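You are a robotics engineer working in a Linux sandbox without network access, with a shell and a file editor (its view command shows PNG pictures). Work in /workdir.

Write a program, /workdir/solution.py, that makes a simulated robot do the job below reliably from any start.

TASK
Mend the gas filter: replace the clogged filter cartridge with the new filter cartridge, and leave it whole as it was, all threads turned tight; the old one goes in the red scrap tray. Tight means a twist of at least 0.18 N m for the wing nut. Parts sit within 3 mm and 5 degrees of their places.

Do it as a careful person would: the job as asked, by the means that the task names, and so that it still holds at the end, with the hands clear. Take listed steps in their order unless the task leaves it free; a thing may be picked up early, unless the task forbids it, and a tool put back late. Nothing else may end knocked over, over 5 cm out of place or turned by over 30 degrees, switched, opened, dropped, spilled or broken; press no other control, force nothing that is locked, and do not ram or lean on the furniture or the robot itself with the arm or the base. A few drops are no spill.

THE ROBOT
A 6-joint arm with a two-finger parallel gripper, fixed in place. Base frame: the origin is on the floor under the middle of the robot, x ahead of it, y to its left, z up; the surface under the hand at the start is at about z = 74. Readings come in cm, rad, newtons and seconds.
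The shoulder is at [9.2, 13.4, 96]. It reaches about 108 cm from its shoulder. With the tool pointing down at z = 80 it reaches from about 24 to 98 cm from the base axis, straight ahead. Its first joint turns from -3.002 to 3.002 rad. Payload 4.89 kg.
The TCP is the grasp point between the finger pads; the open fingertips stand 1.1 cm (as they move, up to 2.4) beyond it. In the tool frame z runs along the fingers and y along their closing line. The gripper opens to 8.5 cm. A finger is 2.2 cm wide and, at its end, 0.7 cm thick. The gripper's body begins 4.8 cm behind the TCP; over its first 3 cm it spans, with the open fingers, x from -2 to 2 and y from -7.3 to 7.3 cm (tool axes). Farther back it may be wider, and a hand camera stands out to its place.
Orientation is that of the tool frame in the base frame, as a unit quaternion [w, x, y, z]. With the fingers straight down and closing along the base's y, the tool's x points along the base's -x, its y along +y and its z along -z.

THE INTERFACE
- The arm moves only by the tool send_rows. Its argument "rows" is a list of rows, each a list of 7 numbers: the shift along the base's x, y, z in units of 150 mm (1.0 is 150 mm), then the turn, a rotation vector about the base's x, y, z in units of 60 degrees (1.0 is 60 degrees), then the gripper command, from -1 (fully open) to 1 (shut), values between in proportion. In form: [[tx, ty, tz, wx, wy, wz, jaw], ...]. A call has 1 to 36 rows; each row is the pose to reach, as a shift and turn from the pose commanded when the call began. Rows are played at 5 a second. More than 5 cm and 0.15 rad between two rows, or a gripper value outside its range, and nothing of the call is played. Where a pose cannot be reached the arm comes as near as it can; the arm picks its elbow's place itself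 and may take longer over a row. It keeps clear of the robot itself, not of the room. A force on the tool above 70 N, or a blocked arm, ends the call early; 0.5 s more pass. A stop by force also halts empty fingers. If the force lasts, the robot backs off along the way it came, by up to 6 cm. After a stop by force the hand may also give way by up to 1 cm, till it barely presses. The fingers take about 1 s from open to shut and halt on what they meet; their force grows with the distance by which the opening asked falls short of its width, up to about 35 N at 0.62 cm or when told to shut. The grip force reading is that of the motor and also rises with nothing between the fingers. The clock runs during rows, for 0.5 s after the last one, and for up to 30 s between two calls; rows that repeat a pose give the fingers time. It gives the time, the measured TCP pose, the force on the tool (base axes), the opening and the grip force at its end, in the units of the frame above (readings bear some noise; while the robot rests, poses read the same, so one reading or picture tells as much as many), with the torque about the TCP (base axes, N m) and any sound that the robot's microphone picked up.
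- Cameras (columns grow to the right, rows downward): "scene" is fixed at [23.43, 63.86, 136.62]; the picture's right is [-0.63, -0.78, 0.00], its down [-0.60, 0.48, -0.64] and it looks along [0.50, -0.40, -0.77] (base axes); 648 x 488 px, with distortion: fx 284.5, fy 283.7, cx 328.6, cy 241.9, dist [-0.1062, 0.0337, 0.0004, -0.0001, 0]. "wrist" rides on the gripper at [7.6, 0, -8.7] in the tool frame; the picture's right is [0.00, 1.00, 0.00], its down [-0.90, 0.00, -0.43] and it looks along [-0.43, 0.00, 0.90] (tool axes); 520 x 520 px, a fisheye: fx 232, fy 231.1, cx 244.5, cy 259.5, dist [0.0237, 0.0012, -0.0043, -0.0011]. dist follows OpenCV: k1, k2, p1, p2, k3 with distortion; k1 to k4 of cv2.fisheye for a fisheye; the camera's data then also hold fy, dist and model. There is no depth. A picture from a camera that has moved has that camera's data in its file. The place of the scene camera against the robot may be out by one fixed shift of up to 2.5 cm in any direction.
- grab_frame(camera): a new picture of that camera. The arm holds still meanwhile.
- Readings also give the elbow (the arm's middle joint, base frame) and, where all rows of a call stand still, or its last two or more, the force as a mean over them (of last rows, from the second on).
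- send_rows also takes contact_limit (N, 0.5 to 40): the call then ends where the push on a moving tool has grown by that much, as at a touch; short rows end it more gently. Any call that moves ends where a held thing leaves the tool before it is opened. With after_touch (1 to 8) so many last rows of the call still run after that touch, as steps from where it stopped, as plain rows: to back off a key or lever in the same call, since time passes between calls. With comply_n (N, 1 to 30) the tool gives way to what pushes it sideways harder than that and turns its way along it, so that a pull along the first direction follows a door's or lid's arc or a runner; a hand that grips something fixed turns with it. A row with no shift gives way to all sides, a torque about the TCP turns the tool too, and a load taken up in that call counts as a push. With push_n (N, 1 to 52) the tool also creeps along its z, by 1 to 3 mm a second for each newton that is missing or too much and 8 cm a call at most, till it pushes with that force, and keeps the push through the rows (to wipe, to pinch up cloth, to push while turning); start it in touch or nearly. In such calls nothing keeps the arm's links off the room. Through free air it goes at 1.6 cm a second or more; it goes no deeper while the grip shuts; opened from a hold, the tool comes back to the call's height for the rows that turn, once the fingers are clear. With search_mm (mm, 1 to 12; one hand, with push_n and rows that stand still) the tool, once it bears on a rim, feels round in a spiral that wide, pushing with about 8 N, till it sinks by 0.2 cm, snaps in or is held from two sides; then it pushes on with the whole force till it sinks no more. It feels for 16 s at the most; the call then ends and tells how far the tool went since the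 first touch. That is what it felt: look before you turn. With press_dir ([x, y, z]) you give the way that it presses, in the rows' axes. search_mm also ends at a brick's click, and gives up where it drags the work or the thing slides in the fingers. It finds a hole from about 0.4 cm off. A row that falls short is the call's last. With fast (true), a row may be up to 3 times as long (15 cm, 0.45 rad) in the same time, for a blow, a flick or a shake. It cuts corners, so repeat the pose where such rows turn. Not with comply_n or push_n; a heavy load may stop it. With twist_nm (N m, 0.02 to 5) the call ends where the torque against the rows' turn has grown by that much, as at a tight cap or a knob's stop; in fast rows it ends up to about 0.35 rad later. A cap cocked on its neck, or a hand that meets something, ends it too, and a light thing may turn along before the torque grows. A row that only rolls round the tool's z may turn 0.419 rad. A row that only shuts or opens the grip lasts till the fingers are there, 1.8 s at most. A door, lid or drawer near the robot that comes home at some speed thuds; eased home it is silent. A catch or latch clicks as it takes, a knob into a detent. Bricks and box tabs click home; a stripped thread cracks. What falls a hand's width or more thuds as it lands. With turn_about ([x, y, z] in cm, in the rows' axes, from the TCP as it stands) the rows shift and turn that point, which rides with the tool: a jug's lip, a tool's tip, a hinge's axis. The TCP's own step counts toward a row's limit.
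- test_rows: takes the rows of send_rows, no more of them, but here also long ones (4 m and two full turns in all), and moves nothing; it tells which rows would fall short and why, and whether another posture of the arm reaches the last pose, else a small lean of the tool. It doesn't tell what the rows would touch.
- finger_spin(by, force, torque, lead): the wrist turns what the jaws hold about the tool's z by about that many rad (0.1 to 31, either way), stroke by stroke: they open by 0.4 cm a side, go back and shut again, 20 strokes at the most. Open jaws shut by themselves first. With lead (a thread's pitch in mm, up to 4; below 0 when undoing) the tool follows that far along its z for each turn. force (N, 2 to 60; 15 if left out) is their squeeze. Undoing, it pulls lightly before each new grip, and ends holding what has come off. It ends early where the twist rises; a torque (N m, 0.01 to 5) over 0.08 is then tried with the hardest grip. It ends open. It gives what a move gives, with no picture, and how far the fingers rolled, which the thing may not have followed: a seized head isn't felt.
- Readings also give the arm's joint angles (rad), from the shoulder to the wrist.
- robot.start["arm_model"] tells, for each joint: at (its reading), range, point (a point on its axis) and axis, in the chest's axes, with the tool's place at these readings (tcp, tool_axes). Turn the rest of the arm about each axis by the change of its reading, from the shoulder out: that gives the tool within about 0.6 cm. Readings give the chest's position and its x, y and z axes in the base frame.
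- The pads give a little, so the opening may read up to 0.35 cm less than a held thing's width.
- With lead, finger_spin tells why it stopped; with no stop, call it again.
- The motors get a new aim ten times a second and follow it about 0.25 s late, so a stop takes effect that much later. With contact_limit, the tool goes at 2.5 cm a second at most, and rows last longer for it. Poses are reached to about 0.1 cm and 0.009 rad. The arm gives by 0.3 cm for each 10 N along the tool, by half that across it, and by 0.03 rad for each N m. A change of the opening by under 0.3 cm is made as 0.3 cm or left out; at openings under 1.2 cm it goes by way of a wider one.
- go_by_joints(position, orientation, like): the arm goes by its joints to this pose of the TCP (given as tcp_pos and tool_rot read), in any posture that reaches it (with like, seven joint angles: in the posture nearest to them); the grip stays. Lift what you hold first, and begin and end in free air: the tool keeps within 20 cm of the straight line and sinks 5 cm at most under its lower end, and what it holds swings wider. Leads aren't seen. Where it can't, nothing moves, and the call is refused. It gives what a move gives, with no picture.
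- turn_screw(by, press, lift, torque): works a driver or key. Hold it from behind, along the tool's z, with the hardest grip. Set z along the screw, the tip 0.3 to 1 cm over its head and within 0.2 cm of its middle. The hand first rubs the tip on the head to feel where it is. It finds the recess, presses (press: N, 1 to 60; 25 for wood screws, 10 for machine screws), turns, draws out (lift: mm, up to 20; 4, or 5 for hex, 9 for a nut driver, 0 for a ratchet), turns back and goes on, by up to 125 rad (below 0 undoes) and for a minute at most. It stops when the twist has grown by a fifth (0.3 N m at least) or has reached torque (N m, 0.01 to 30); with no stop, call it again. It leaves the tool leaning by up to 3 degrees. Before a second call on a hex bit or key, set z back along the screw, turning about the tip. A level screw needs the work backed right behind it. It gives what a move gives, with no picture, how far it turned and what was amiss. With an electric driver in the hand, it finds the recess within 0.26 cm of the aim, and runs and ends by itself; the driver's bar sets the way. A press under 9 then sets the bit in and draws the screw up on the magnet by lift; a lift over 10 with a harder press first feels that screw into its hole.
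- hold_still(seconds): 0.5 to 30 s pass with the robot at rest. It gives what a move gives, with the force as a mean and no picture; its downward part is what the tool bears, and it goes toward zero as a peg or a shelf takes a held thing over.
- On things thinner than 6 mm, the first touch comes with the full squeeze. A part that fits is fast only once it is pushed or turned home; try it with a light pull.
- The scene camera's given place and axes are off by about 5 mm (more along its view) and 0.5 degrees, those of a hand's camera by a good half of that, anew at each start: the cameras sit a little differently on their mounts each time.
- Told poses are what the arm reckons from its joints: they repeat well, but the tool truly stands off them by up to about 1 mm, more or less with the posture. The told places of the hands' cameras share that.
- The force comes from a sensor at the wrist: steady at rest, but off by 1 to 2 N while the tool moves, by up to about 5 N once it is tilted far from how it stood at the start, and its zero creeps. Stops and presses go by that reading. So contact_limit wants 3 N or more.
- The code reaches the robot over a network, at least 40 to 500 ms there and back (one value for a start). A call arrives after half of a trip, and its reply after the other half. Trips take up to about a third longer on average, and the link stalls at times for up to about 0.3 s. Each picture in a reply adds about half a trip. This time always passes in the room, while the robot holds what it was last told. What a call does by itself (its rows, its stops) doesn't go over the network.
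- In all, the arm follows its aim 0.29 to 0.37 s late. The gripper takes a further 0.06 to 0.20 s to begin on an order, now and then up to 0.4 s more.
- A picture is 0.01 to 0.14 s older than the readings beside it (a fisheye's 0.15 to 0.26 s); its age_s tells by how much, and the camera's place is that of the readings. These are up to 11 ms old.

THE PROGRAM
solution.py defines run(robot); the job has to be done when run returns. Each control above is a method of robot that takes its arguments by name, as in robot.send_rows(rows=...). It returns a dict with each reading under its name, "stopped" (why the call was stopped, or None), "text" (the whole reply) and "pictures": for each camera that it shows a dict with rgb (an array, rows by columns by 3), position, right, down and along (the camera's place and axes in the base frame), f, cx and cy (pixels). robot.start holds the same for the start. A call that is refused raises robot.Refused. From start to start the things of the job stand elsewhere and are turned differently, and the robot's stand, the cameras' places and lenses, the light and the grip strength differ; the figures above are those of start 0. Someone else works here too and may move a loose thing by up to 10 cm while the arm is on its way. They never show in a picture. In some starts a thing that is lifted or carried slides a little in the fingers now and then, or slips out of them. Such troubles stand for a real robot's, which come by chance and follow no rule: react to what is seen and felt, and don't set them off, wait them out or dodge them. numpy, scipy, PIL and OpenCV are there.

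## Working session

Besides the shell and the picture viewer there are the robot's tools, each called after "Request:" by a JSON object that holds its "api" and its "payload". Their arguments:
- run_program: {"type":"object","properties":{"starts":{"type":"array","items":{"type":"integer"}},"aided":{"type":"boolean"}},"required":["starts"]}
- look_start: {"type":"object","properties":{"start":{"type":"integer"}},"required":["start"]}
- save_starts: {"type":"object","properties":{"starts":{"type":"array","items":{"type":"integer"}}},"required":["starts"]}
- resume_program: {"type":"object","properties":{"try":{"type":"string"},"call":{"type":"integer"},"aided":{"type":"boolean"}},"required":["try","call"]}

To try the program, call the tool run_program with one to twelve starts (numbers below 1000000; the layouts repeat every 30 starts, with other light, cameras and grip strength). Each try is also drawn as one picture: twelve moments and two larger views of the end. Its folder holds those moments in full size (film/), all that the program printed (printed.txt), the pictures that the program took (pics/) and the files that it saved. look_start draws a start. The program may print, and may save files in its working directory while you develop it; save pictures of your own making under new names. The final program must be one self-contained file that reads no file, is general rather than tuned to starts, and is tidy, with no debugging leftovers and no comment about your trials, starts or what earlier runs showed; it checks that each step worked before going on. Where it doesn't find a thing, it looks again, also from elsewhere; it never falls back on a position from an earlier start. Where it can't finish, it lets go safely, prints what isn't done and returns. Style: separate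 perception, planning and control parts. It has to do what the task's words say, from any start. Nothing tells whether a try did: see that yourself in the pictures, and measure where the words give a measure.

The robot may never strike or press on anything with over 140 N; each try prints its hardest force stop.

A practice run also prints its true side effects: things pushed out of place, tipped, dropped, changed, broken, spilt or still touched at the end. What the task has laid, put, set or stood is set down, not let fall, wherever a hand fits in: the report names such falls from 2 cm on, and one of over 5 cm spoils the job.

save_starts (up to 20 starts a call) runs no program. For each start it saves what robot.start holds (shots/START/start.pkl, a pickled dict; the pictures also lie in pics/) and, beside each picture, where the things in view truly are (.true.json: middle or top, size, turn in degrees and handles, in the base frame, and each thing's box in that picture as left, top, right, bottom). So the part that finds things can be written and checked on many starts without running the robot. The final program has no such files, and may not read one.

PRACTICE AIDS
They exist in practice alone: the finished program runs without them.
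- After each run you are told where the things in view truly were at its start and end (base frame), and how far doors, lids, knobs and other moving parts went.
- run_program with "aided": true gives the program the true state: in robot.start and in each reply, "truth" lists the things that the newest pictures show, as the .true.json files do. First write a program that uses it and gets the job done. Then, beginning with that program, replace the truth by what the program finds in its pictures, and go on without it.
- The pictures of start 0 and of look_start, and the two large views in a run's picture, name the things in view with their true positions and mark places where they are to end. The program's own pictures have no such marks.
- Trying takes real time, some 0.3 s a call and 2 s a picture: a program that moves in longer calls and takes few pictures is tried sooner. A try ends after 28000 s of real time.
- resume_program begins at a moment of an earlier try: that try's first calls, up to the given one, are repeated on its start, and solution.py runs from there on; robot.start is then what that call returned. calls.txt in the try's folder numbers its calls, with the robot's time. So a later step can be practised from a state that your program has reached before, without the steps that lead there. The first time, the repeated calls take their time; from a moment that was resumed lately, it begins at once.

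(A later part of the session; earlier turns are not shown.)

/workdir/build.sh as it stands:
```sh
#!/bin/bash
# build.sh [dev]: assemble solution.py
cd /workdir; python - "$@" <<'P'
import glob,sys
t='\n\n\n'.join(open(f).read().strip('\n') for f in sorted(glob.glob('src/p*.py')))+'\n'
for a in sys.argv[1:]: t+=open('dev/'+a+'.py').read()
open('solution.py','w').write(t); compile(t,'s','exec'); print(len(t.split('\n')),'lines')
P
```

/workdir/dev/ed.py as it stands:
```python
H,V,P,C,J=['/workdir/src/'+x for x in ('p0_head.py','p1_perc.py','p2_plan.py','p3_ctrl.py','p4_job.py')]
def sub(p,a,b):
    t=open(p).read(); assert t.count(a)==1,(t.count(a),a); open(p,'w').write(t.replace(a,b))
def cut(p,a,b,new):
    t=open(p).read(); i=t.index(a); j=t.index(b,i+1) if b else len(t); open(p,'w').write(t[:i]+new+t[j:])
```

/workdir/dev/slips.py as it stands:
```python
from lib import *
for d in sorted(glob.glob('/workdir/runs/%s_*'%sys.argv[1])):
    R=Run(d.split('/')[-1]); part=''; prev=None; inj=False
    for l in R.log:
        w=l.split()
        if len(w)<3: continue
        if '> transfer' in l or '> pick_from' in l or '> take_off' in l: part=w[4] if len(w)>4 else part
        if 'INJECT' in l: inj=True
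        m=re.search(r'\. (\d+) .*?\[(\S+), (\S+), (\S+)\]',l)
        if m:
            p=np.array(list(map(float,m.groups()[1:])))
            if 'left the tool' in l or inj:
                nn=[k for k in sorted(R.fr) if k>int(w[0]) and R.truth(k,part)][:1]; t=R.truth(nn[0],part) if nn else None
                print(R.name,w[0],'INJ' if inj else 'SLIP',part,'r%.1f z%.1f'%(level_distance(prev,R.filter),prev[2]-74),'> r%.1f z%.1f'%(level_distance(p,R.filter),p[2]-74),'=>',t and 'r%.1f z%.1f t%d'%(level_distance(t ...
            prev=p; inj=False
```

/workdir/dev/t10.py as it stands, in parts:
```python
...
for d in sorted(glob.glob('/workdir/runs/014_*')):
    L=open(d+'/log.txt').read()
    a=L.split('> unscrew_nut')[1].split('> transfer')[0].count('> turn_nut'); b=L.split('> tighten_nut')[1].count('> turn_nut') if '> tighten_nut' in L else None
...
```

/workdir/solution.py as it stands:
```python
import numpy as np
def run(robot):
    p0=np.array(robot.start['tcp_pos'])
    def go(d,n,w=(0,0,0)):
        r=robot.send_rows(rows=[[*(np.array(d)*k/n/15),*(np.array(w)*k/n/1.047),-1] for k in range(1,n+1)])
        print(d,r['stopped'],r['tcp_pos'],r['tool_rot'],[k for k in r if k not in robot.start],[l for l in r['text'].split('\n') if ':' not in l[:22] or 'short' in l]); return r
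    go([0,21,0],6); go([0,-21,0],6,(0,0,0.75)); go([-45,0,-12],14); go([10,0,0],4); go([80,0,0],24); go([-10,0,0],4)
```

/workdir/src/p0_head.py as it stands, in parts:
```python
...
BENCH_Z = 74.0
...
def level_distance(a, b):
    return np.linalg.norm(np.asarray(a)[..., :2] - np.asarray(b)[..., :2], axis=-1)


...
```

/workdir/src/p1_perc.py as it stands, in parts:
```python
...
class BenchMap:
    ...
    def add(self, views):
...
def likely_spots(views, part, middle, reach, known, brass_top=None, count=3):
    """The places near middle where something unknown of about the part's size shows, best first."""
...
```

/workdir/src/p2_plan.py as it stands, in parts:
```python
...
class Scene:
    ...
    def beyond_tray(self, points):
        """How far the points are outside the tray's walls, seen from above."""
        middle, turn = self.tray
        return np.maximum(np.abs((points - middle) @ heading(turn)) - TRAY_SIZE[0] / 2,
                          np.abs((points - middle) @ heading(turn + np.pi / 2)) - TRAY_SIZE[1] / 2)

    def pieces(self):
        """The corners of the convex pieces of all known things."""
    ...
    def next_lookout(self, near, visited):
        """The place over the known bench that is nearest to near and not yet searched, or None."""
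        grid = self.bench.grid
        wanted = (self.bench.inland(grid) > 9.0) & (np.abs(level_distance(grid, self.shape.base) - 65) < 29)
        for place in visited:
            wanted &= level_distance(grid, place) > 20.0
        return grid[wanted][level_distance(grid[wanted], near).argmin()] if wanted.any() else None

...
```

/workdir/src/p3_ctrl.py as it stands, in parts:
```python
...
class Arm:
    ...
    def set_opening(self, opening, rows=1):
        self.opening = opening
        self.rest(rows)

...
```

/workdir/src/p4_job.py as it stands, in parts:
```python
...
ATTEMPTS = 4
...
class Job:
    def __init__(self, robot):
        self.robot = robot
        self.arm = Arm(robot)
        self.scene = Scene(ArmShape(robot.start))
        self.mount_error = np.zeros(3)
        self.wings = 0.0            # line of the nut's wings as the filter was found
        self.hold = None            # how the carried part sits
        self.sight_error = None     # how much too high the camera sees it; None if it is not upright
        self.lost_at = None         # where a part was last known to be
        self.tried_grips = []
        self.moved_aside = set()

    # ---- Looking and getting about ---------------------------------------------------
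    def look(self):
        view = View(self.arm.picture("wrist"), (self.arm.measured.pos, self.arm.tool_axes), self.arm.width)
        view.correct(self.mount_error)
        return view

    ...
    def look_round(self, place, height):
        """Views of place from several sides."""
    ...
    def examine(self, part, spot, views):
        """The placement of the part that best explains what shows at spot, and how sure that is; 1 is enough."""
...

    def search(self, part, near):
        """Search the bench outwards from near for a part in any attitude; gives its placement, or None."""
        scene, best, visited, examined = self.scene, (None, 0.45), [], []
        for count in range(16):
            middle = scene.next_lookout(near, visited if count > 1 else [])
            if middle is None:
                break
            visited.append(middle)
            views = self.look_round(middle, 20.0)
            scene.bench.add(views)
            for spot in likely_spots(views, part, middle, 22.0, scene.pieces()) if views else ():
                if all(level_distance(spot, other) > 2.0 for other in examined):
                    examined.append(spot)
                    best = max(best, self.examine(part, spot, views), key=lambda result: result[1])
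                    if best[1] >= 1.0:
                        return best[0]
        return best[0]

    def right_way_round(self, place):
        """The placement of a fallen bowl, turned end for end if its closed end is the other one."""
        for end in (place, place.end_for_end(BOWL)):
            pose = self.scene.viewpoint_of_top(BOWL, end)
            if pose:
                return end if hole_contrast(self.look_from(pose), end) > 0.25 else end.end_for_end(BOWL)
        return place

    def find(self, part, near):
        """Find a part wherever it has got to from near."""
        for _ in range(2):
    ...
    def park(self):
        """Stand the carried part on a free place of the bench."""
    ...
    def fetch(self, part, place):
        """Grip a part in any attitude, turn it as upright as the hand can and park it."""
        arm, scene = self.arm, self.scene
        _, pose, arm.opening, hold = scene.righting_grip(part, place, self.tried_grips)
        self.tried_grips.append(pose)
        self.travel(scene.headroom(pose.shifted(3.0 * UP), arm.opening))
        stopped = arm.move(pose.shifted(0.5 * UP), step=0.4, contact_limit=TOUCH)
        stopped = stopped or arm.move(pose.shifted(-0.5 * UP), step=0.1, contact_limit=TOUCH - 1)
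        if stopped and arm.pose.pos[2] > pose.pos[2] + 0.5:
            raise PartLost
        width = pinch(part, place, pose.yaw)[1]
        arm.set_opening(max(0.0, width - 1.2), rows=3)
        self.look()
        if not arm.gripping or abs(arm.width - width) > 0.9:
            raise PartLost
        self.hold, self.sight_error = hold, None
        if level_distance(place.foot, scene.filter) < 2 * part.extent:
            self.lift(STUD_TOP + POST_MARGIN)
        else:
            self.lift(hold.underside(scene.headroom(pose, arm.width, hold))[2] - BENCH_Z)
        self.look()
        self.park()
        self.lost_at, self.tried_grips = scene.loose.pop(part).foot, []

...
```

View /tmp/a.png

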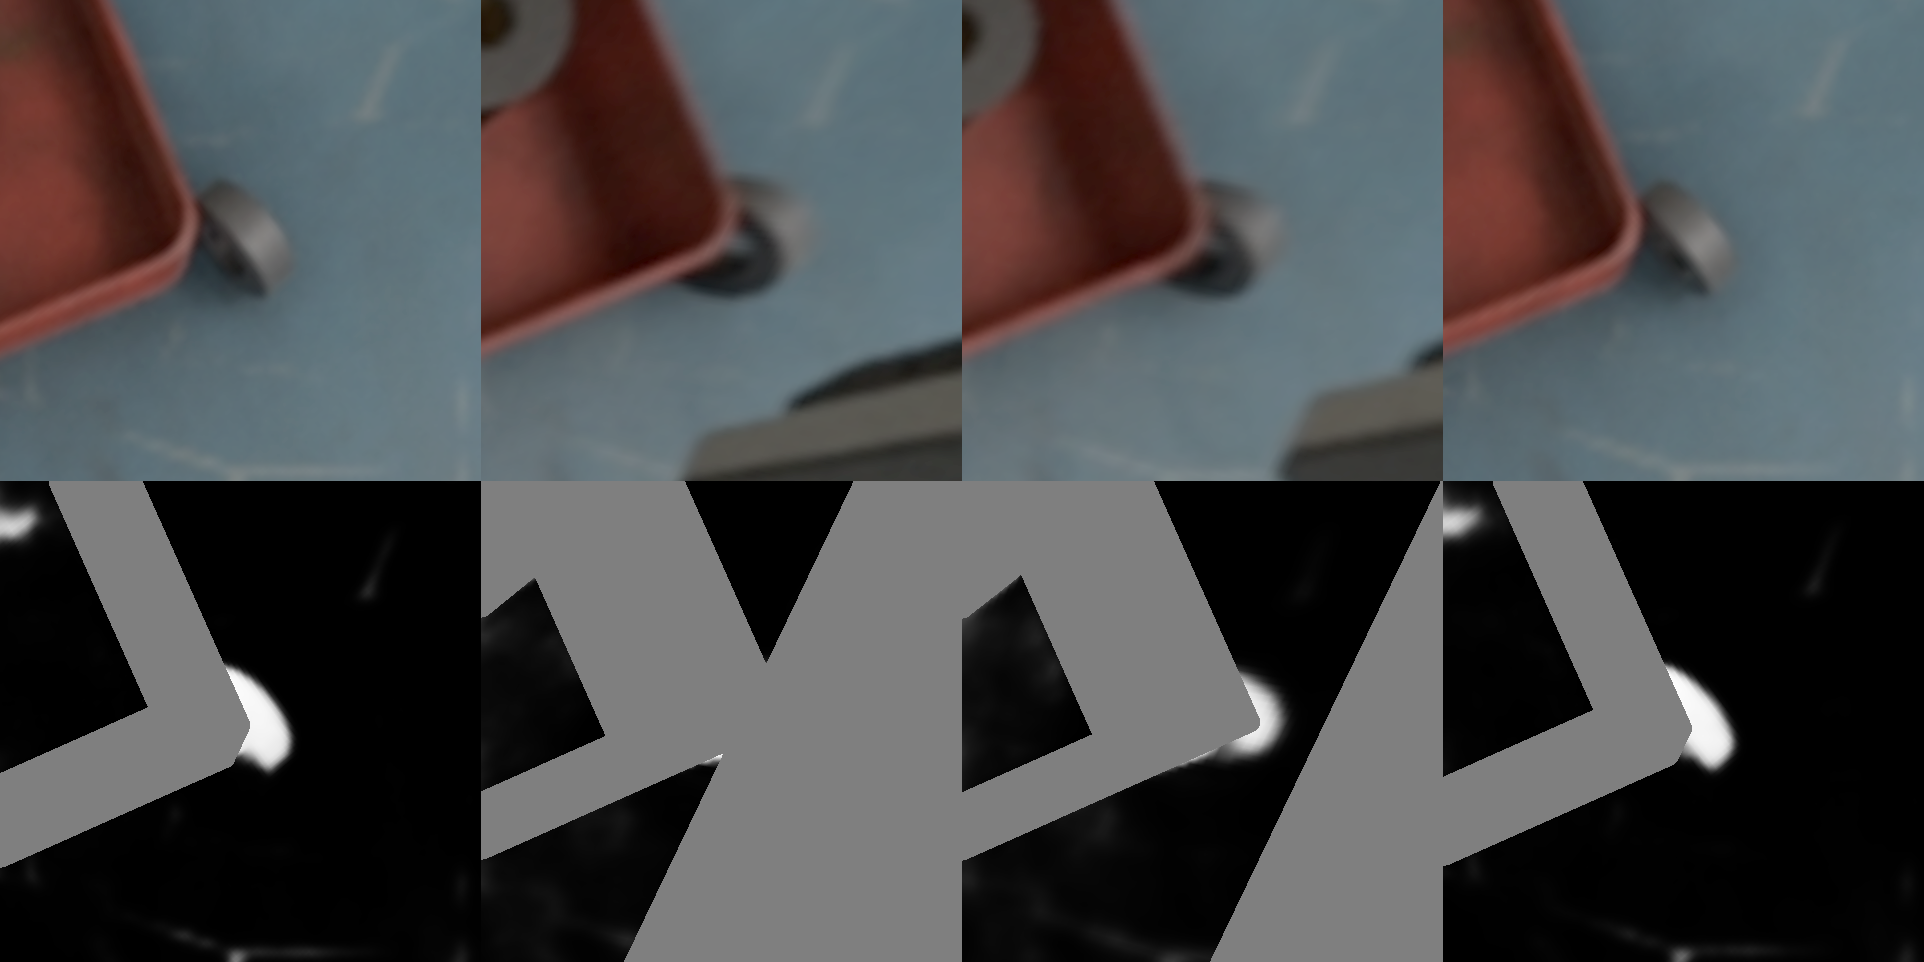

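```bash
cd /workdir && dev/py - <<'P'
from ed import *
cut(J,'    def search(self, part, near):','    def right_way_round','''    def search(self, part, near):
        """Search the bench outwards from near for a part in any attitude; gives its placement, or None.

        Where nothing shows plainly, the best half-hidden sighting is given; but no place more than twice.
        """
        scene, visited, examined, sightings = self.scene, [], [], []
        for count in range(16):
            middle = scene.next_lookout(near, visited if count > 1 else [])
            if middle is None:
                break
            visited.append(middle)
            views = self.look_round(middle, 20.0)
            scene.bench.add(views)
            for spot in likely_spots(views, part, middle, 22.0, scene.pieces()) if views else ():
                if all(level_distance(spot, other) > 2.0 for other in examined):
                    examined.append(spot)
                    place, sureness = self.examine(part, spot, views)
                    if sureness >= 1.0:
                        return place
                    if sureness > 0.45 and sum(level_distance(place.foot, old) < 3.0 for old in self.guesses) < 2:
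                        sightings.append((sureness - 0.2 * (scene.beyond_tray(place.foot) < 0), place))
        if not sightings or len(self.guesses) > ATTEMPTS:
            return None
        place = max(sightings, key=lambda sighting: sighting[0])[1]
        self.guesses.append(place.foot)
        return place

''')
sub(J,'''        self.moved_aside = set()
''','''        self.guesses = []           # places at which a lost part was only half seen
        self.moved_aside = set()
''')
sub(J,'''        arm.set_opening(max(0.0, width - 1.2), rows=3)
        self.look()
''','''        arm.set_opening(max(0.0, width - 1.2), rows=3)
''')
sub(J,'''[2] - BENCH_Z)
        self.look()
        self.park()''','''[2] - BENCH_Z)
        self.park()''')
P
./build.sh logger; rm -rf runs/00* runs/010* runs/011* runs/012* runs/013* ; df -h /workdir | tail -1
```

```text
2079 lines
/dev/vda        252G  6.8G   75G   9% /
```

Request:
{"api": "run_program", "payload": {"starts": [60,61,62,63,64,65,66,67,68,69,70,71], "aided": true}}

```text
start 60: the program ran to its end; ended at 578 s after 319 calls; force stops 0; side effects: none; picture: runs/022_start60/film.png
truly, at the start (base frame, cm): new filter cartridge middle [35.7, 69.8, 76.2], turned 162.0 degrees; filter bowl middle [54.5, 50.0, 81.3], turned -90.0 degrees; wing nut middle [54.5, 50.0, 85.4], turned -90.0 degrees; scrap top [53.9, 34.8, 74.4], turned -90.0 degrees
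truly, at the end (base frame, cm): filter bowl middle [54.5, 50.0, 81.3], turned -101.0 degrees; wing nut middle [54.5, 50.0, 85.4], turned -100.0 degrees; clogged filter cartridge middle [54.1, 34.5, 76.6], turned -104.0 degrees; scrap top [53.9, 34.8, 74.4], turned -90.0 degrees; red scrap tray middle [53.9, 34.8, 75.5], turned -90.0 degrees; filter leaflet middle [76.2, 52.5, 87.3], turned -79.0 degrees
The filter is mended.

start 61: the program ran to its end; ended at 606 s after 328 calls; force stops 0; side effects: none; picture: runs/022_start61/film.png
truly, at the start (base frame, cm): new filter cartridge middle [72.6, 5.9, 76.2], turned -1.0 degrees; filter bowl middle [69.5, -15.0, 81.3], turned -90.0 degrees; wing nut middle [69.5, -15.0, 85.4], turned -90.0 degrees; scrap top [69.0, -35.6, 74.4], turned -73.0 degrees; red scrap tray middle [69.0, -35.6, 75.5], turned -73.0 degrees
truly, at the end (base frame, cm): filter bowl middle [69.5, -15.0, 81.3], turned -98.0 degrees; wing nut middle [69.5, -15.0, 85.4], turned -105.0 degrees; clogged filter cartridge middle [69.0, -35.9, 76.6], turned -90.0 degrees; scrap top [69.0, -35.6, 74.4], turned -73.0 degrees; red scrap tray middle [69.0, -35.6, 75.5], turned -73.0 degrees; filter leaflet middle [97.5, -27.4, 87.3], turned -100.0 degrees
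The filter is mended.

start 62: the program ran to its end; ended at 714 s after 326 calls; force stops 0; side effects: none; picture: runs/022_start62/film.png
truly, at the start (base frame, cm): new filter cartridge middle [67.9, 55.4, 76.2], turned -106.0 degrees; filter bowl middle [59.5, 50.0, 81.3], turned -90.0 degrees; wing nut middle [59.5, 50.0, 85.4], turned -90.0 degrees; scrap top [54.9, 23.9, 74.4], turned -55.0 degrees
truly, at the end (base frame, cm): filter bowl middle [59.5, 50.0, 81.3], turned -102.0 degrees; wing nut middle [59.5, 50.0, 85.4], turned -102.0 degrees; clogged filter cartridge middle [55.0, 24.0, 76.6], turned -91.0 degrees; scrap top [54.9, 23.9, 74.4], turned -55.0 degrees; red scrap tray middle [54.9, 23.9, 75.5], turned -55.0 degrees; filter leaflet middle [84.4, 51.1, 87.3], turned -82.0 degrees
The filter is mended.

start 63: the program ran to its end; ended at 595 s after 317 calls; force stops 0; side effects: none; picture: runs/022_start63/film.png
truly, at the start (base frame, cm): new filter cartridge middle [61.2, 56.8, 76.2], turned 87.0 degrees; filter bowl middle [54.5, 45.0, 81.3], turned -90.0 degrees; wing nut middle [54.5, 45.0, 85.4], turned -90.0 degrees; scrap top [58.8, 18.6, 74.4], turned -107.0 degrees; red scrap tray middle [58.8, 18.6, 75.5], turned -107.0 degrees
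truly, at the end (base frame, cm): filter bowl middle [54.4, 45.0, 81.3], turned -100.0 degrees; wing nut middle [54.5, 45.0, 85.4], turned -101.0 degrees; clogged filter cartridge middle [59.0, 18.9, 76.6], turned -120.0 degrees; scrap top [58.8, 18.6, 74.4], turned -107.0 degrees; red scrap tray middle [58.8, 18.6, 75.5], turned -107.0 degrees; ear defenders middle [90.0, -7.0, 78.1], turned -60.0 degrees
The filter is mended.

start 64: the program ran to its end; ended at 602 s after 326 calls; force stops 0; side effects: none; picture: runs/022_start64/film.png
truly, at the start (base frame, cm): new filter cartridge middle [44.0, 62.5, 76.2], turned 175.0 degrees; filter bowl middle [59.5, 50.0, 81.3], turned -90.0 degrees; wing nut middle [59.5, 50.0, 85.4], turned -90.0 degrees; scrap top [48.3, 34.0, 74.4], turned -100.0 degrees; red scrap tray middle [48.3, 34.0, 75.5], turned -100.0 degrees
truly, at the end (base frame, cm): filter bowl middle [59.5, 50.0, 81.3], turned -100.0 degrees; wing nut middle [59.5, 50.0, 85.4], turned 78.0 degrees; clogged filter cartridge middle [48.0, 34.0, 76.6], turned -120.0 degrees; scrap top [48.3, 34.0, 74.4], turned -100.0 degrees; red scrap tray middle [48.3, 34.0, 75.5], turned -100.0 degrees; filter leaflet middle [78.2, 61.5, 87.3], turned -90.0 degrees
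The filter is mended.

start 65: the program ran to its end; ended at 628 s after 324 calls; force stops 0; side effects: none; picture: runs/022_start65/film.png
truly, at the start (base frame, cm): new filter cartridge middle [41.3, 36.8, 76.2], turned 64.0 degrees; filter bowl middle [54.5, 40.0, 81.3], turned -90.0 degrees; wing nut middle [54.5, 40.0, 85.4], turned -90.0 degrees; scrap top [54.6, 21.6, 74.4], turned -99.0 degrees; red scrap tray middle [54.6, 21.6, 75.5], turned -99.0 degrees
truly, at the end (base frame, cm): filter bowl middle [54.5, 40.0, 81.3], turned -99.0 degrees; wing nut middle [54.5, 40.0, 85.4], turned -104.0 degrees; clogged filter cartridge middle [54.6, 21.5, 76.6], turned -105.0 degrees; scrap top [54.6, 21.6, 74.4], turned -99.0 degrees; red scrap tray middle [54.6, 21.6, 75.5], turned -99.0 degrees; filter leaflet middle [78.2, 45.7, 87.3], turned -101.0 degrees
The filter is mended.

start 66: the program ran to its end; ended at 594 s after 323 calls; force stops 0; side effects: none; picture: runs/022_start66/film.png
truly, at the start (base frame, cm): new filter cartridge middle [42.4, 59.6, 76.2], turned 84.0 degrees; filter bowl middle [54.5, 45.0, 81.3], turned -90.0 degrees; wing nut middle [54.5, 45.0, 85.4], turned -90.0 degrees; scrap top [42.8, 29.1, 74.4], turned -94.0 degrees; red scrap tray middle [42.8, 29.1, 75.5], turned -94.0 degrees
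truly, at the end (base frame, cm): filter bowl middle [54.5, 45.0, 81.3], turned -94.0 degrees; wing nut middle [54.5, 45.0, 85.4], turned -99.0 degrees; clogged filter cartridge middle [42.9, 29.5, 76.6], turned -107.0 degrees; scrap top [42.8, 29.1, 74.4], turned -94.0 degrees; red scrap tray middle [42.8, 29.1, 75.5], turned -94.0 degrees
The filter is mended.

start 67: the program ran to its end; ended at 717 s after 330 calls; force stops 0; side effects: none; picture: runs/022_start67/film.png
truly, at the start (base frame, cm): new filter cartridge middle [49.4, 68.9, 76.2], turned 167.0 degrees; filter bowl middle [59.5, 55.0, 81.3], turned -90.0 degrees; wing nut middle [59.5, 55.0, 85.4], turned -90.0 degrees; scrap top [49.8, 36.2, 74.4], turned -70.0 degrees; red scrap tray middle [49.8, 36.2, 75.5], turned -70.0 degrees
truly, at the end (base frame, cm): filter bowl middle [59.5, 55.1, 81.3], turned -101.0 degrees; wing nut middle [59.5, 55.0, 85.4], turned 73.0 degrees; clogged filter cartridge middle [50.0, 36.4, 76.6], turned -89.0 degrees; scrap top [49.8, 36.2, 74.4], turned -70.0 degrees; red scrap tray middle [49.8, 36.2, 75.5], turned -70.0 degrees
The filter is mended.

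start 68: the program ran to its end; ended at 982 s after 448 calls; force stops 0; side effects: none; picture: runs/022_start68/film.png
truly, at the start (base frame, cm): new filter cartridge middle [76.0, 66.1, 76.2], turned 177.0 degrees; filter bowl middle [64.5, 60.0, 81.3], turned -90.0 degrees; wing nut middle [64.5, 60.0, 85.4], turned -90.0 degrees; scrap top [73.3, 35.8, 74.4], turned -88.0 degrees
truly, at the end (base frame, cm): filter bowl middle [64.5, 60.1, 81.3], turned 29.0 degrees; wing nut middle [64.5, 60.0, 85.4], turned -99.0 degrees; clogged filter cartridge middle [73.1, 35.9, 76.6], turned -105.0 degrees; scrap top [73.3, 35.8, 74.4], turned -88.0 degrees; red scrap tray middle [73.3, 35.8, 75.5], turned -88.0 degrees; filter leaflet middle [91.5, 69.2, 87.3], turned -90.0 degrees; ear defenders middle [100.0, 8.0, 78.1], turned -60.0 degrees
The filter is mended.

start 69: the program ran to its end; ended at 627 s after 346 calls; force stops 0; side effects: none; picture: runs/022_start69/film.png
truly, at the start (base frame, cm): new filter cartridge middle [41.0, 39.6, 76.2], turned -108.0 degrees; filter bowl middle [54.5, 40.0, 81.3], turned -90.0 degrees; wing nut middle [54.5, 40.0, 85.4], turned -90.0 degrees; scrap top [47.3, 23.7, 74.4], turned -50.0 degrees; red scrap tray middle [47.3, 23.7, 75.5], turned -50.0 degrees
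truly, at the end (base frame, cm): filter bowl middle [54.5, 40.0, 81.3], turned -106.0 degrees; wing nut middle [54.5, 40.0, 85.4], turned -101.0 degrees; clogged filter cartridge middle [47.5, 24.0, 76.6], turned -90.0 degrees; scrap top [47.3, 23.7, 74.4], turned -50.0 degrees; red scrap tray middle [47.3, 23.7, 75.5], turned -50.0 degrees; filter leaflet middle [81.7, 31.1, 87.3], turned -92.0 degrees
The filter is mended.

start 70: the program ran to its end; ended at 611 s after 324 calls; force stops 0; side effects: none; picture: runs/022_start70/film.png
truly, at the start (base frame, cm): new filter cartridge middle [55.3, 53.8, 76.2], turned -69.0 degrees; filter bowl middle [59.5, 40.0, 81.3], turned -90.0 degrees; wing nut middle [59.5, 40.0, 85.4], turned -90.0 degrees; scrap top [62.3, 12.6, 74.4], turned -87.0 degrees; red scrap tray middle [62.3, 12.6, 75.5], turned -87.0 degrees
truly, at the end (base frame, cm): filter bowl middle [59.5, 40.1, 81.3], turned -88.0 degrees; wing nut middle [59.5, 40.0, 85.4], turned 83.0 degrees; clogged filter cartridge middle [62.1, 12.4, 76.6], turned -105.0 degrees; scrap top [62.3, 12.6, 74.4], turned -87.0 degrees; red scrap tray middle [62.3, 12.6, 75.5], turned -87.0 degrees; ear defenders middle [95.0, -12.0, 78.1], turned -60.0 degrees
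The filter is mended.

start 71: the program ran to its end; ended at 635 s after 325 calls; force stops 0; side effects: none; picture: runs/022_start71/film.png
truly, at the start (base frame, cm): new filter cartridge middle [90.4, -58.1, 76.2], turned 53.0 degrees; filter bowl middle [60.0, -59.5, 81.3], turned -180.0 degrees; wing nut middle [60.0, -59.5, 85.4], turned -180.0 degrees; scrap top [33.3, -54.5, 74.4], turned 165.0 degrees; red scrap tray middle [33.3, -54.5, 75.5], turned 165.0 degrees
truly, at the end (base frame, cm): filter bowl middle [60.0, -59.5, 81.3], turned -180.0 degrees; wing nut middle [60.0, -59.5, 85.4], turned 167.0 degrees; clogged filter cartridge middle [33.0, -54.1, 76.6], turned 150.0 degrees; scrap top [33.3, -54.5, 74.4], turned 165.0 degrees; red scrap tray middle [33.3, -54.5, 75.5], turned 165.0 degrees; filter leaflet middle [55.9, -86.9, 87.3], turned 163.0 degrees
The filter is mended.
```

```bash
cd /workdir && dev/py dev/slips.py 022; grep -c SHORT runs/022_*/log.txt | tr '\n' ' ' | sed 's/runs\/022_start//g; s/\/log.txt//g'; cat dev/ev.py | head -40
```

```text
022_start68 130 SLIP ring r0.1 z15.2 > r14.9 z15.2 => r11.6 z0.5 t180
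022_start68 209 SLIP ring r20.2 z9.9 > r17.1 z15.3 => r20.6 z0.5 t0
022_start68 253 SLIP bowl r15.2 z11.8 > r13.9 z20.3 => r18.8 z2.9 t180
022_start69 191 SLIP ring r0.0 z15.7 > r0.3 z12.3 => r0.1 z9.3 t0
60:0 61:0 62:0 63:0 64:0 65:0 66:0 67:0 68:0 69:0 70:0 71:0 from lib import *
for d in sorted(glob.glob('/workdir/runs/%s_*'%sys.argv[1]),key=lambda x:int(x.split('start')[1])):
    R=Run(d.split('/')[-1]); out=[]; part=''
    for l in R.log:
        w=l.split()
        if len(w)<3: continue
        if '> transfer' in l: part=w[4]; dest=w[5]
        if 'left the tool' in l: out.append('%s SLIP %s/%s'%(w[0],part,dest[-4:]))
        elif 'INJECT' in l: out.append('%s INJ %s'%(w[0],part))
        elif '> let_go' in l: out.append('%s letgo'%w[0])
        elif 'TEXT' in l: out.append('%s feel'%w[0])
        elif '< find_on_filter' in l: out.append('onpost')
        elif '< search' in l:
            n=max(k for k in R.fr if k<=int(w[0])); t=R.truth(n,part or 'new'); e=re.search(r'\[(.*?)\] w(\S+?)( t(\d+))?[ )]',l)
            out.append('found[t%s/%s r%.0f z%.1f]'%(e.group(4) or 0,t and t['tilt'],level_distance(t['centre'],R.filter) if t else -1,t['centre'][2]-74 if t else -1))
        elif '> fetch' in l: out.append('fetch')
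        elif '< is_seated False' in l or 'tray False' in l or '< start_nut False' in l or '_down False' in l or '< stand_on False' in l or 'round False' in l: out.append('%s %s=F'%(w[0],w[3]))
        elif 'REFUSED' in l or 'Traceback' in l or 'JobError' in l and '! transfer' not in l or 'STOP' in l and ('blocked' in l or 'short' in l or 'above 70' in l): out.append(' '.join(w[:1]+w[2:])[:70])
    print(R.start,':',' '.join(out[:int(sys.argv[2]) if len(sys.argv)>2 else 30]),'|',R.log[-2].split()[:2],open(d+'/printed.txt').read()[:22].strip())
```

Request:
{"api": "run_program", "payload": {"starts": [72,73,74,75,76,77,78,79,80,81,82,83], "aided": true}}

```text
start 72: the program ran to its end; ended at 601 s after 325 calls; force stops 0; side effects: none; picture: runs/023_start72/film.png
truly, at the start (base frame, cm): new filter cartridge middle [45.4, 55.3, 76.2], turned 32.0 degrees; filter bowl middle [54.5, 50.0, 81.3], turned -90.0 degrees; wing nut middle [54.5, 50.0, 85.4], turned -90.0 degrees; scrap top [52.2, 26.9, 74.4], turned -109.0 degrees; red scrap tray middle [52.2, 26.9, 75.5], turned -109.0 degrees
truly, at the end (base frame, cm): filter bowl middle [54.5, 50.0, 81.3], turned -98.0 degrees; wing nut middle [54.5, 50.0, 85.4], turned -102.0 degrees; clogged filter cartridge middle [52.6, 26.9, 76.6], turned -119.0 degrees; scrap top [52.2, 26.9, 74.4], turned -109.0 degrees; red scrap tray middle [52.2, 26.9, 75.5], turned -109.0 degrees; filter leaflet middle [76.4, 61.4, 87.3], turned -73.0 degrees
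The filter is mended.

start 73: the program ran to its end; ended at 715 s after 362 calls; force stops 0; side effects: none; picture: runs/023_start73/film.png
truly, at the start (base frame, cm): new filter cartridge middle [59.7, -50.0, 76.2], turned 160.0 degrees; filter bowl middle [60.0, -64.5, 81.3], turned -180.0 degrees; wing nut middle [60.0, -64.5, 85.4], turned -180.0 degrees; scrap top [38.2, -53.3, 74.4], turned -158.0 degrees; red scrap tray middle [38.2, -53.3, 75.5], turned -158.0 degrees
truly, at the end (base frame, cm): filter bowl middle [60.0, -64.5, 81.3], turned 175.0 degrees; wing nut middle [60.0, -64.5, 85.4], turned -12.0 degrees; clogged filter cartridge middle [38.4, -53.4, 76.6], turned 180.0 degrees; scrap top [38.2, -53.3, 74.4], turned -158.0 degrees; red scrap tray middle [38.2, -53.3, 75.5], turned -158.0 degrees
The filter is mended.

start 74: the program ran to its end; ended at 590 s after 321 calls; force stops 0; side effects: none; picture: runs/023_start74/film.png
truly, at the start (base frame, cm): new filter cartridge middle [71.0, 62.6, 76.2], turned 108.0 degrees; filter bowl middle [59.5, 55.0, 81.3], turned -90.0 degrees; wing nut middle [59.5, 55.0, 85.4], turned -90.0 degrees; scrap top [59.8, 28.5, 74.4], turned -74.0 degrees
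truly, at the end (base frame, cm): filter bowl middle [59.5, 55.0, 81.3], turned -90.0 degrees; wing nut middle [59.5, 55.0, 85.4], turned -101.0 degrees; clogged filter cartridge middle [59.6, 28.5, 76.6], turned -90.0 degrees; scrap top [59.8, 28.5, 74.4], turned -74.0 degrees; red scrap tray middle [59.8, 28.5, 75.5], turned -74.0 degrees; filter leaflet middle [91.3, 47.6, 87.3], turned -93.0 degrees
The filter is mended.

start 75: the program ran to its end; ended at 816 s after 368 calls; force stops 0; side effects: none; picture: runs/023_start75/film.png
truly, at the start (base frame, cm): new filter cartridge middle [66.2, 56.6, 76.2], turned 108.0 degrees; filter bowl middle [64.5, 45.0, 81.3], turned -90.0 degrees; wing nut middle [64.5, 45.0, 85.4], turned -90.0 degrees; scrap top [65.4, 18.5, 74.4], turned -100.0 degrees; red scrap tray middle [65.4, 18.5, 75.5], turned -100.0 degrees
truly, at the end (base frame, cm): filter bowl middle [64.4, 45.0, 81.3], turned -88.0 degrees; wing nut middle [64.5, 45.0, 85.4], turned -100.0 degrees; clogged filter cartridge middle [65.5, 18.5, 76.6], turned -106.0 degrees; scrap top [65.4, 18.5, 74.4], turned -100.0 degrees; red scrap tray middle [65.4, 18.5, 75.5], turned -100.0 degrees; filter leaflet middle [85.5, 39.6, 87.3], turned -91.0 degrees
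The filter is mended.

start 76: the program ran to its end; ended at 647 s after 326 calls; force stops 0; side effects: none; picture: runs/023_start76/film.png
truly, at the start (base frame, cm): new filter cartridge middle [52.1, 50.8, 76.2], turned 102.0 degrees; filter bowl middle [64.5, 40.0, 81.3], turned -90.0 degrees; wing nut middle [64.5, 40.0, 85.4], turned -90.0 degrees; scrap top [58.7, 16.6, 74.4], turned -121.0 degrees
truly, at the end (base frame, cm): filter bowl middle [64.5, 40.0, 81.3], turned -79.0 degrees; wing nut middle [64.5, 40.0, 85.4], turned 80.0 degrees; clogged filter cartridge middle [58.4, 17.1, 76.6], turned -135.0 degrees; scrap top [58.7, 16.6, 74.4], turned -121.0 degrees; red scrap tray middle [58.7, 16.6, 75.5], turned -121.0 degrees
The filter is mended.

start 77: the program ran to its end; ended at 930 s after 438 calls; force stops 0; side effects: none; picture: runs/023_start77/film.png
truly, at the start (base frame, cm): new filter cartridge middle [63.3, 40.8, 76.2], turned -59.0 degrees; filter bowl middle [54.5, 45.0, 81.3], turned -90.0 degrees; wing nut middle [54.5, 45.0, 85.4], turned -90.0 degrees; scrap top [47.9, 18.4, 74.4], turned -51.0 degrees
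truly, at the end (base frame, cm): filter bowl middle [54.5, 45.0, 81.3], turned -98.0 degrees; wing nut middle [54.5, 45.0, 85.4], turned 81.0 degrees; clogged filter cartridge middle [48.0, 18.7, 76.6], turned -90.0 degrees; scrap top [47.9, 18.4, 74.4], turned -51.0 degrees; red scrap tray middle [47.9, 18.4, 75.5], turned -51.0 degrees
The filter is mended.

start 78: the program ran to its end; ended at 691 s after 325 calls; force stops 0; side effects: none; picture: runs/023_start78/film.png
truly, at the start (base frame, cm): new filter cartridge middle [67.9, -53.1, 76.2], turned 136.0 degrees; filter bowl middle [60.0, -64.5, 81.3], turned -180.0 degrees; wing nut middle [60.0, -64.5, 85.4], turned -180.0 degrees; scrap top [42.9, -61.2, 74.4], turned -157.0 degrees
truly, at the end (base frame, cm): filter bowl middle [60.0, -64.5, 81.3], turned 165.0 degrees; wing nut middle [60.0, -64.5, 85.4], turned 163.0 degrees; clogged filter cartridge middle [43.1, -61.0, 76.6], turned 177.0 degrees; scrap top [42.9, -61.2, 74.4], turned -157.0 degrees; red scrap tray middle [42.9, -61.2, 75.5], turned -157.0 degrees; filter leaflet middle [66.9, -89.5, 87.3], turned -172.0 degrees
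The filter is mended.

start 79: the program ran to its end; ended at 738 s after 354 calls; force stops 0; side effects: none; picture: runs/023_start79/film.png
truly, at the start (base frame, cm): new filter cartridge middle [59.4, 68.5, 76.2], turned -29.0 degrees; filter bowl middle [54.5, 50.0, 81.3], turned -90.0 degrees; wing nut middle [54.5, 50.0, 85.4], turned -90.0 degrees; scrap top [43.0, 26.4, 74.4], turned -78.0 degrees; red scrap tray middle [43.0, 26.4, 75.5], turned -78.0 degrees
truly, at the end (base frame, cm): filter bowl middle [54.5, 50.0, 81.3], turned -102.0 degrees; wing nut middle [54.5, 50.0, 85.4], turned 79.0 degrees; clogged filter cartridge middle [43.5, 27.0, 76.6], turned -105.0 degrees; scrap top [43.0, 26.4, 74.4], turned -78.0 degrees; red scrap tray middle [43.0, 26.4, 75.5], turned -78.0 degrees
The filter is mended.

start 80: the program ran to its end; ended at 657 s after 317 calls; force stops 0; side effects: none; picture: runs/023_start80/film.png
truly, at the start (base frame, cm): new filter cartridge middle [59.7, 58.6, 76.2], turned -86.0 degrees; filter bowl middle [59.5, 45.0, 81.3], turned -90.0 degrees; wing nut middle [59.5, 45.0, 85.4], turned -90.0 degrees; scrap top [57.9, 25.1, 74.4], turned -87.0 degrees
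truly, at the end (base frame, cm): filter bowl middle [59.5, 45.0, 81.3], turned -102.0 degrees; wing nut middle [59.5, 45.0, 85.4], turned -97.0 degrees; clogged filter cartridge middle [58.0, 25.0, 76.6], turned -106.0 degrees; scrap top [57.9, 25.1, 74.4], turned -87.0 degrees; red scrap tray middle [57.9, 25.1, 75.5], turned -87.0 degrees; filter leaflet middle [85.5, 39.1, 87.3], turned -78.0 degrees
The filter is mended.

start 81: the program ran to its end; ended at 606 s after 317 calls; force stops 0; side effects: none; picture: runs/023_start81/film.png
truly, at the start (base frame, cm): new filter cartridge middle [46.9, 24.8, 76.2], turned -11.0 degrees; filter bowl middle [59.5, 40.0, 81.3], turned -90.0 degrees; wing nut middle [59.5, 40.0, 85.4], turned -90.0 degrees; scrap top [58.3, 24.6, 74.4], turned -102.0 degrees; red scrap tray middle [58.3, 24.6, 75.5], turned -102.0 degrees
truly, at the end (base frame, cm): filter bowl middle [59.5, 40.0, 81.3], turned -101.0 degrees; wing nut middle [59.5, 40.0, 85.4], turned -98.0 degrees; clogged filter cartridge middle [58.2, 24.5, 76.6], turned -120.0 degrees; scrap top [58.3, 24.6, 74.4], turned -102.0 degrees; red scrap tray middle [58.3, 24.6, 75.5], turned -102.0 degrees; filter leaflet middle [83.0, 40.9, 87.3], turned -75.0 degrees
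The filter is mended.

start 82: the program ran to its end; ended at 602 s after 321 calls; force stops 0; side effects: none; picture: runs/023_start82/film.png
truly, at the start (base frame, cm): new filter cartridge middle [58.5, 61.5, 76.2], turned 13.0 degrees; filter bowl middle [59.5, 45.0, 81.3], turned -90.0 degrees; wing nut middle [59.5, 45.0, 85.4], turned -90.0 degrees; scrap top [48.9, 23.1, 74.4], turned -93.0 degrees; red scrap tray middle [48.9, 23.1, 75.5], turned -93.0 degrees
truly, at the end (base frame, cm): filter bowl middle [59.5, 45.0, 81.3], turned -103.0 degrees; wing nut middle [59.5, 45.0, 85.4], turned -99.0 degrees; clogged filter cartridge middle [49.0, 23.0, 76.6], turned -106.0 degrees; scrap top [48.9, 23.1, 74.4], turned -93.0 degrees; red scrap tray middle [48.9, 23.1, 75.5], turned -93.0 degrees
The filter is mended.

start 83: the program ran to its end; ended at 603 s after 319 calls; force stops 0; side effects: none; picture: runs/023_start83/film.png
truly, at the start (base frame, cm): new filter cartridge middle [59.7, 82.4, 76.2], turned -76.0 degrees; filter bowl middle [64.5, 60.0, 81.3], turned -90.0 degrees; wing nut middle [64.5, 60.0, 85.4], turned -90.0 degrees; scrap top [55.0, 38.2, 74.4], turned -64.0 degrees; red scrap tray middle [55.0, 38.2, 75.5], turned -64.0 degrees
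truly, at the end (base frame, cm): filter bowl middle [64.5, 60.0, 81.3], turned -80.0 degrees; wing nut middle [64.5, 60.0, 85.4], turned -102.0 degrees; clogged filter cartridge middle [55.5, 38.5, 76.6], turned -89.0 degrees; scrap top [55.0, 38.2, 74.4], turned -64.0 degrees; red scrap tray middle [55.0, 38.2, 75.5], turned -64.0 degrees
The filter is mended.
```

```bash
cd /workdir && ls runs | tail -3 && wc -l solution.py && dev/py dev/slips.py 023; dev/py dev/ev.py 023 14 | cut -c1-220
```

```text
023_start81
023_start82
023_start83
2078 solution.py
023_start73 139 SLIP ring r0.0 z15.1 > r26.6 z9.7 => r26.5 z0.5 t0
023_start75 106 SLIP nut r0.0 z15.3 > r12.4 z14.1 => r12.9 z0.7 t119
023_start77 176 SLIP new r9.7 z11.4 > r9.4 z19.8 => r8.3 z2.2 t0
023_start77 231 SLIP new r12.1 z11.0 > r2.7 z19.4 => r7.7 z2.2 t0
023_start79 113 SLIP nut r0.0 z15.3 > r12.3 z11.0 => r12.3 z1.1 t0
72 : 207 feel | ['325', '600.7'] The filter is mended.
73 : 139 SLIP ring/park 139 letgo found[t0/0 r26 z0.5] 159 descend_round=F | ['362', '714.1'] The filter is mended.
74 :  | ['321', '590.3'] The filter is mended.
75 : 106 SLIP nut/park 106 letgo found[t114/119 r13 z0.7] fetch found[t0/0 r12 z1.1] | ['368', '815.1'] The filter is mended.
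76 :  | ['326', '647.1'] The filter is mended.
77 : 176 SLIP new/post 176 letgo found[t0/0 r8 z2.2] fetch found[t0/0 r12 z2.2] 231 SLIP new/post 231 letgo found[t0/0 r8 z2.2] fetch found[t0/0 r12 z2.2] | ['438', '929.6'] The filter is mended.
78 : 207 feel | ['325', '689.9'] The filter is mended.
79 : 113 SLIP nut/park 113 letgo found[t0/0 r12 z1.1] | ['354', '737.6'] The filter is mended.
80 :  | ['317', '656.3'] The filter is mended.
81 :  | ['317', '605.4'] The filter is mended.
82 :  | ['321', '601.5'] The filter is mended.
83 :  | ['319', '602.4'] The filter is mended.
```

```bash
cd /workdir && cp -r src src_v2 && awk 'length>118{print FILENAME":"FNR": "length" "$0}' src/p*.py | cut -c1-190; ./build.sh; python -m pyflakes solution.py 2>&1 | head; python - <<'P'
import ast,re
t=open('/workdir/solution.py').read(); tree=ast.parse(t)
names=[n.name for n in ast.walk(tree) if isinstance(n,(ast.FunctionDef,ast.ClassDef))]+[x.id for n in tree.body if isinstance(n,ast.Assign) for tg in n.targets for x in ast.walk(tg) if isinstance(x,ast.Name)]
print('unused',[n for n in set(names) if len(re.findall(r'\b%s\b'%n,t))<2])
P
```

```text
src/p2_plan.py:63: 119                          + [(0, 0, -7, 2.3), (0, 0, -10, 4.2), (0, 0, -14, 4.5), (0, 0, -19, 5.0), (8.3, 0, -10, 3.2)])
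src/p2_plan.py:222: 122             gap = self.clearance([pose for a, b in zip(way, way[1:]) for pose in a.steps_to(b, 1.5, 0.15)], opening, hold)
src/p2_plan.py:294: 121         for rise, back, turn in product((9.5, 14.0), (6.0, 2.0, 10.0), (0, 0.5, -0.5, 1, -1, 1.6, -1.6, 2.2, -2.2, 2.8)):
src/p2_plan.py:368: 123             return abs(yaw - near) + 4.0 * max(0.0, 2.0 - self.clearance(poses, approach_opening(hold.part), None, ignore))
src/p4_job.py:125: 121             others = [level_distance(feet, place.foot) for other, place in self.scene.loose.items() if other is not part]
src/p4_job.py:623: 123         for action in (self.park, self.let_go) if self.hold and self.hold.part not in self.scene.stack else (self.let_go,):
2006 lines
python3.13: No module named pyflakes
unused ['run']
```

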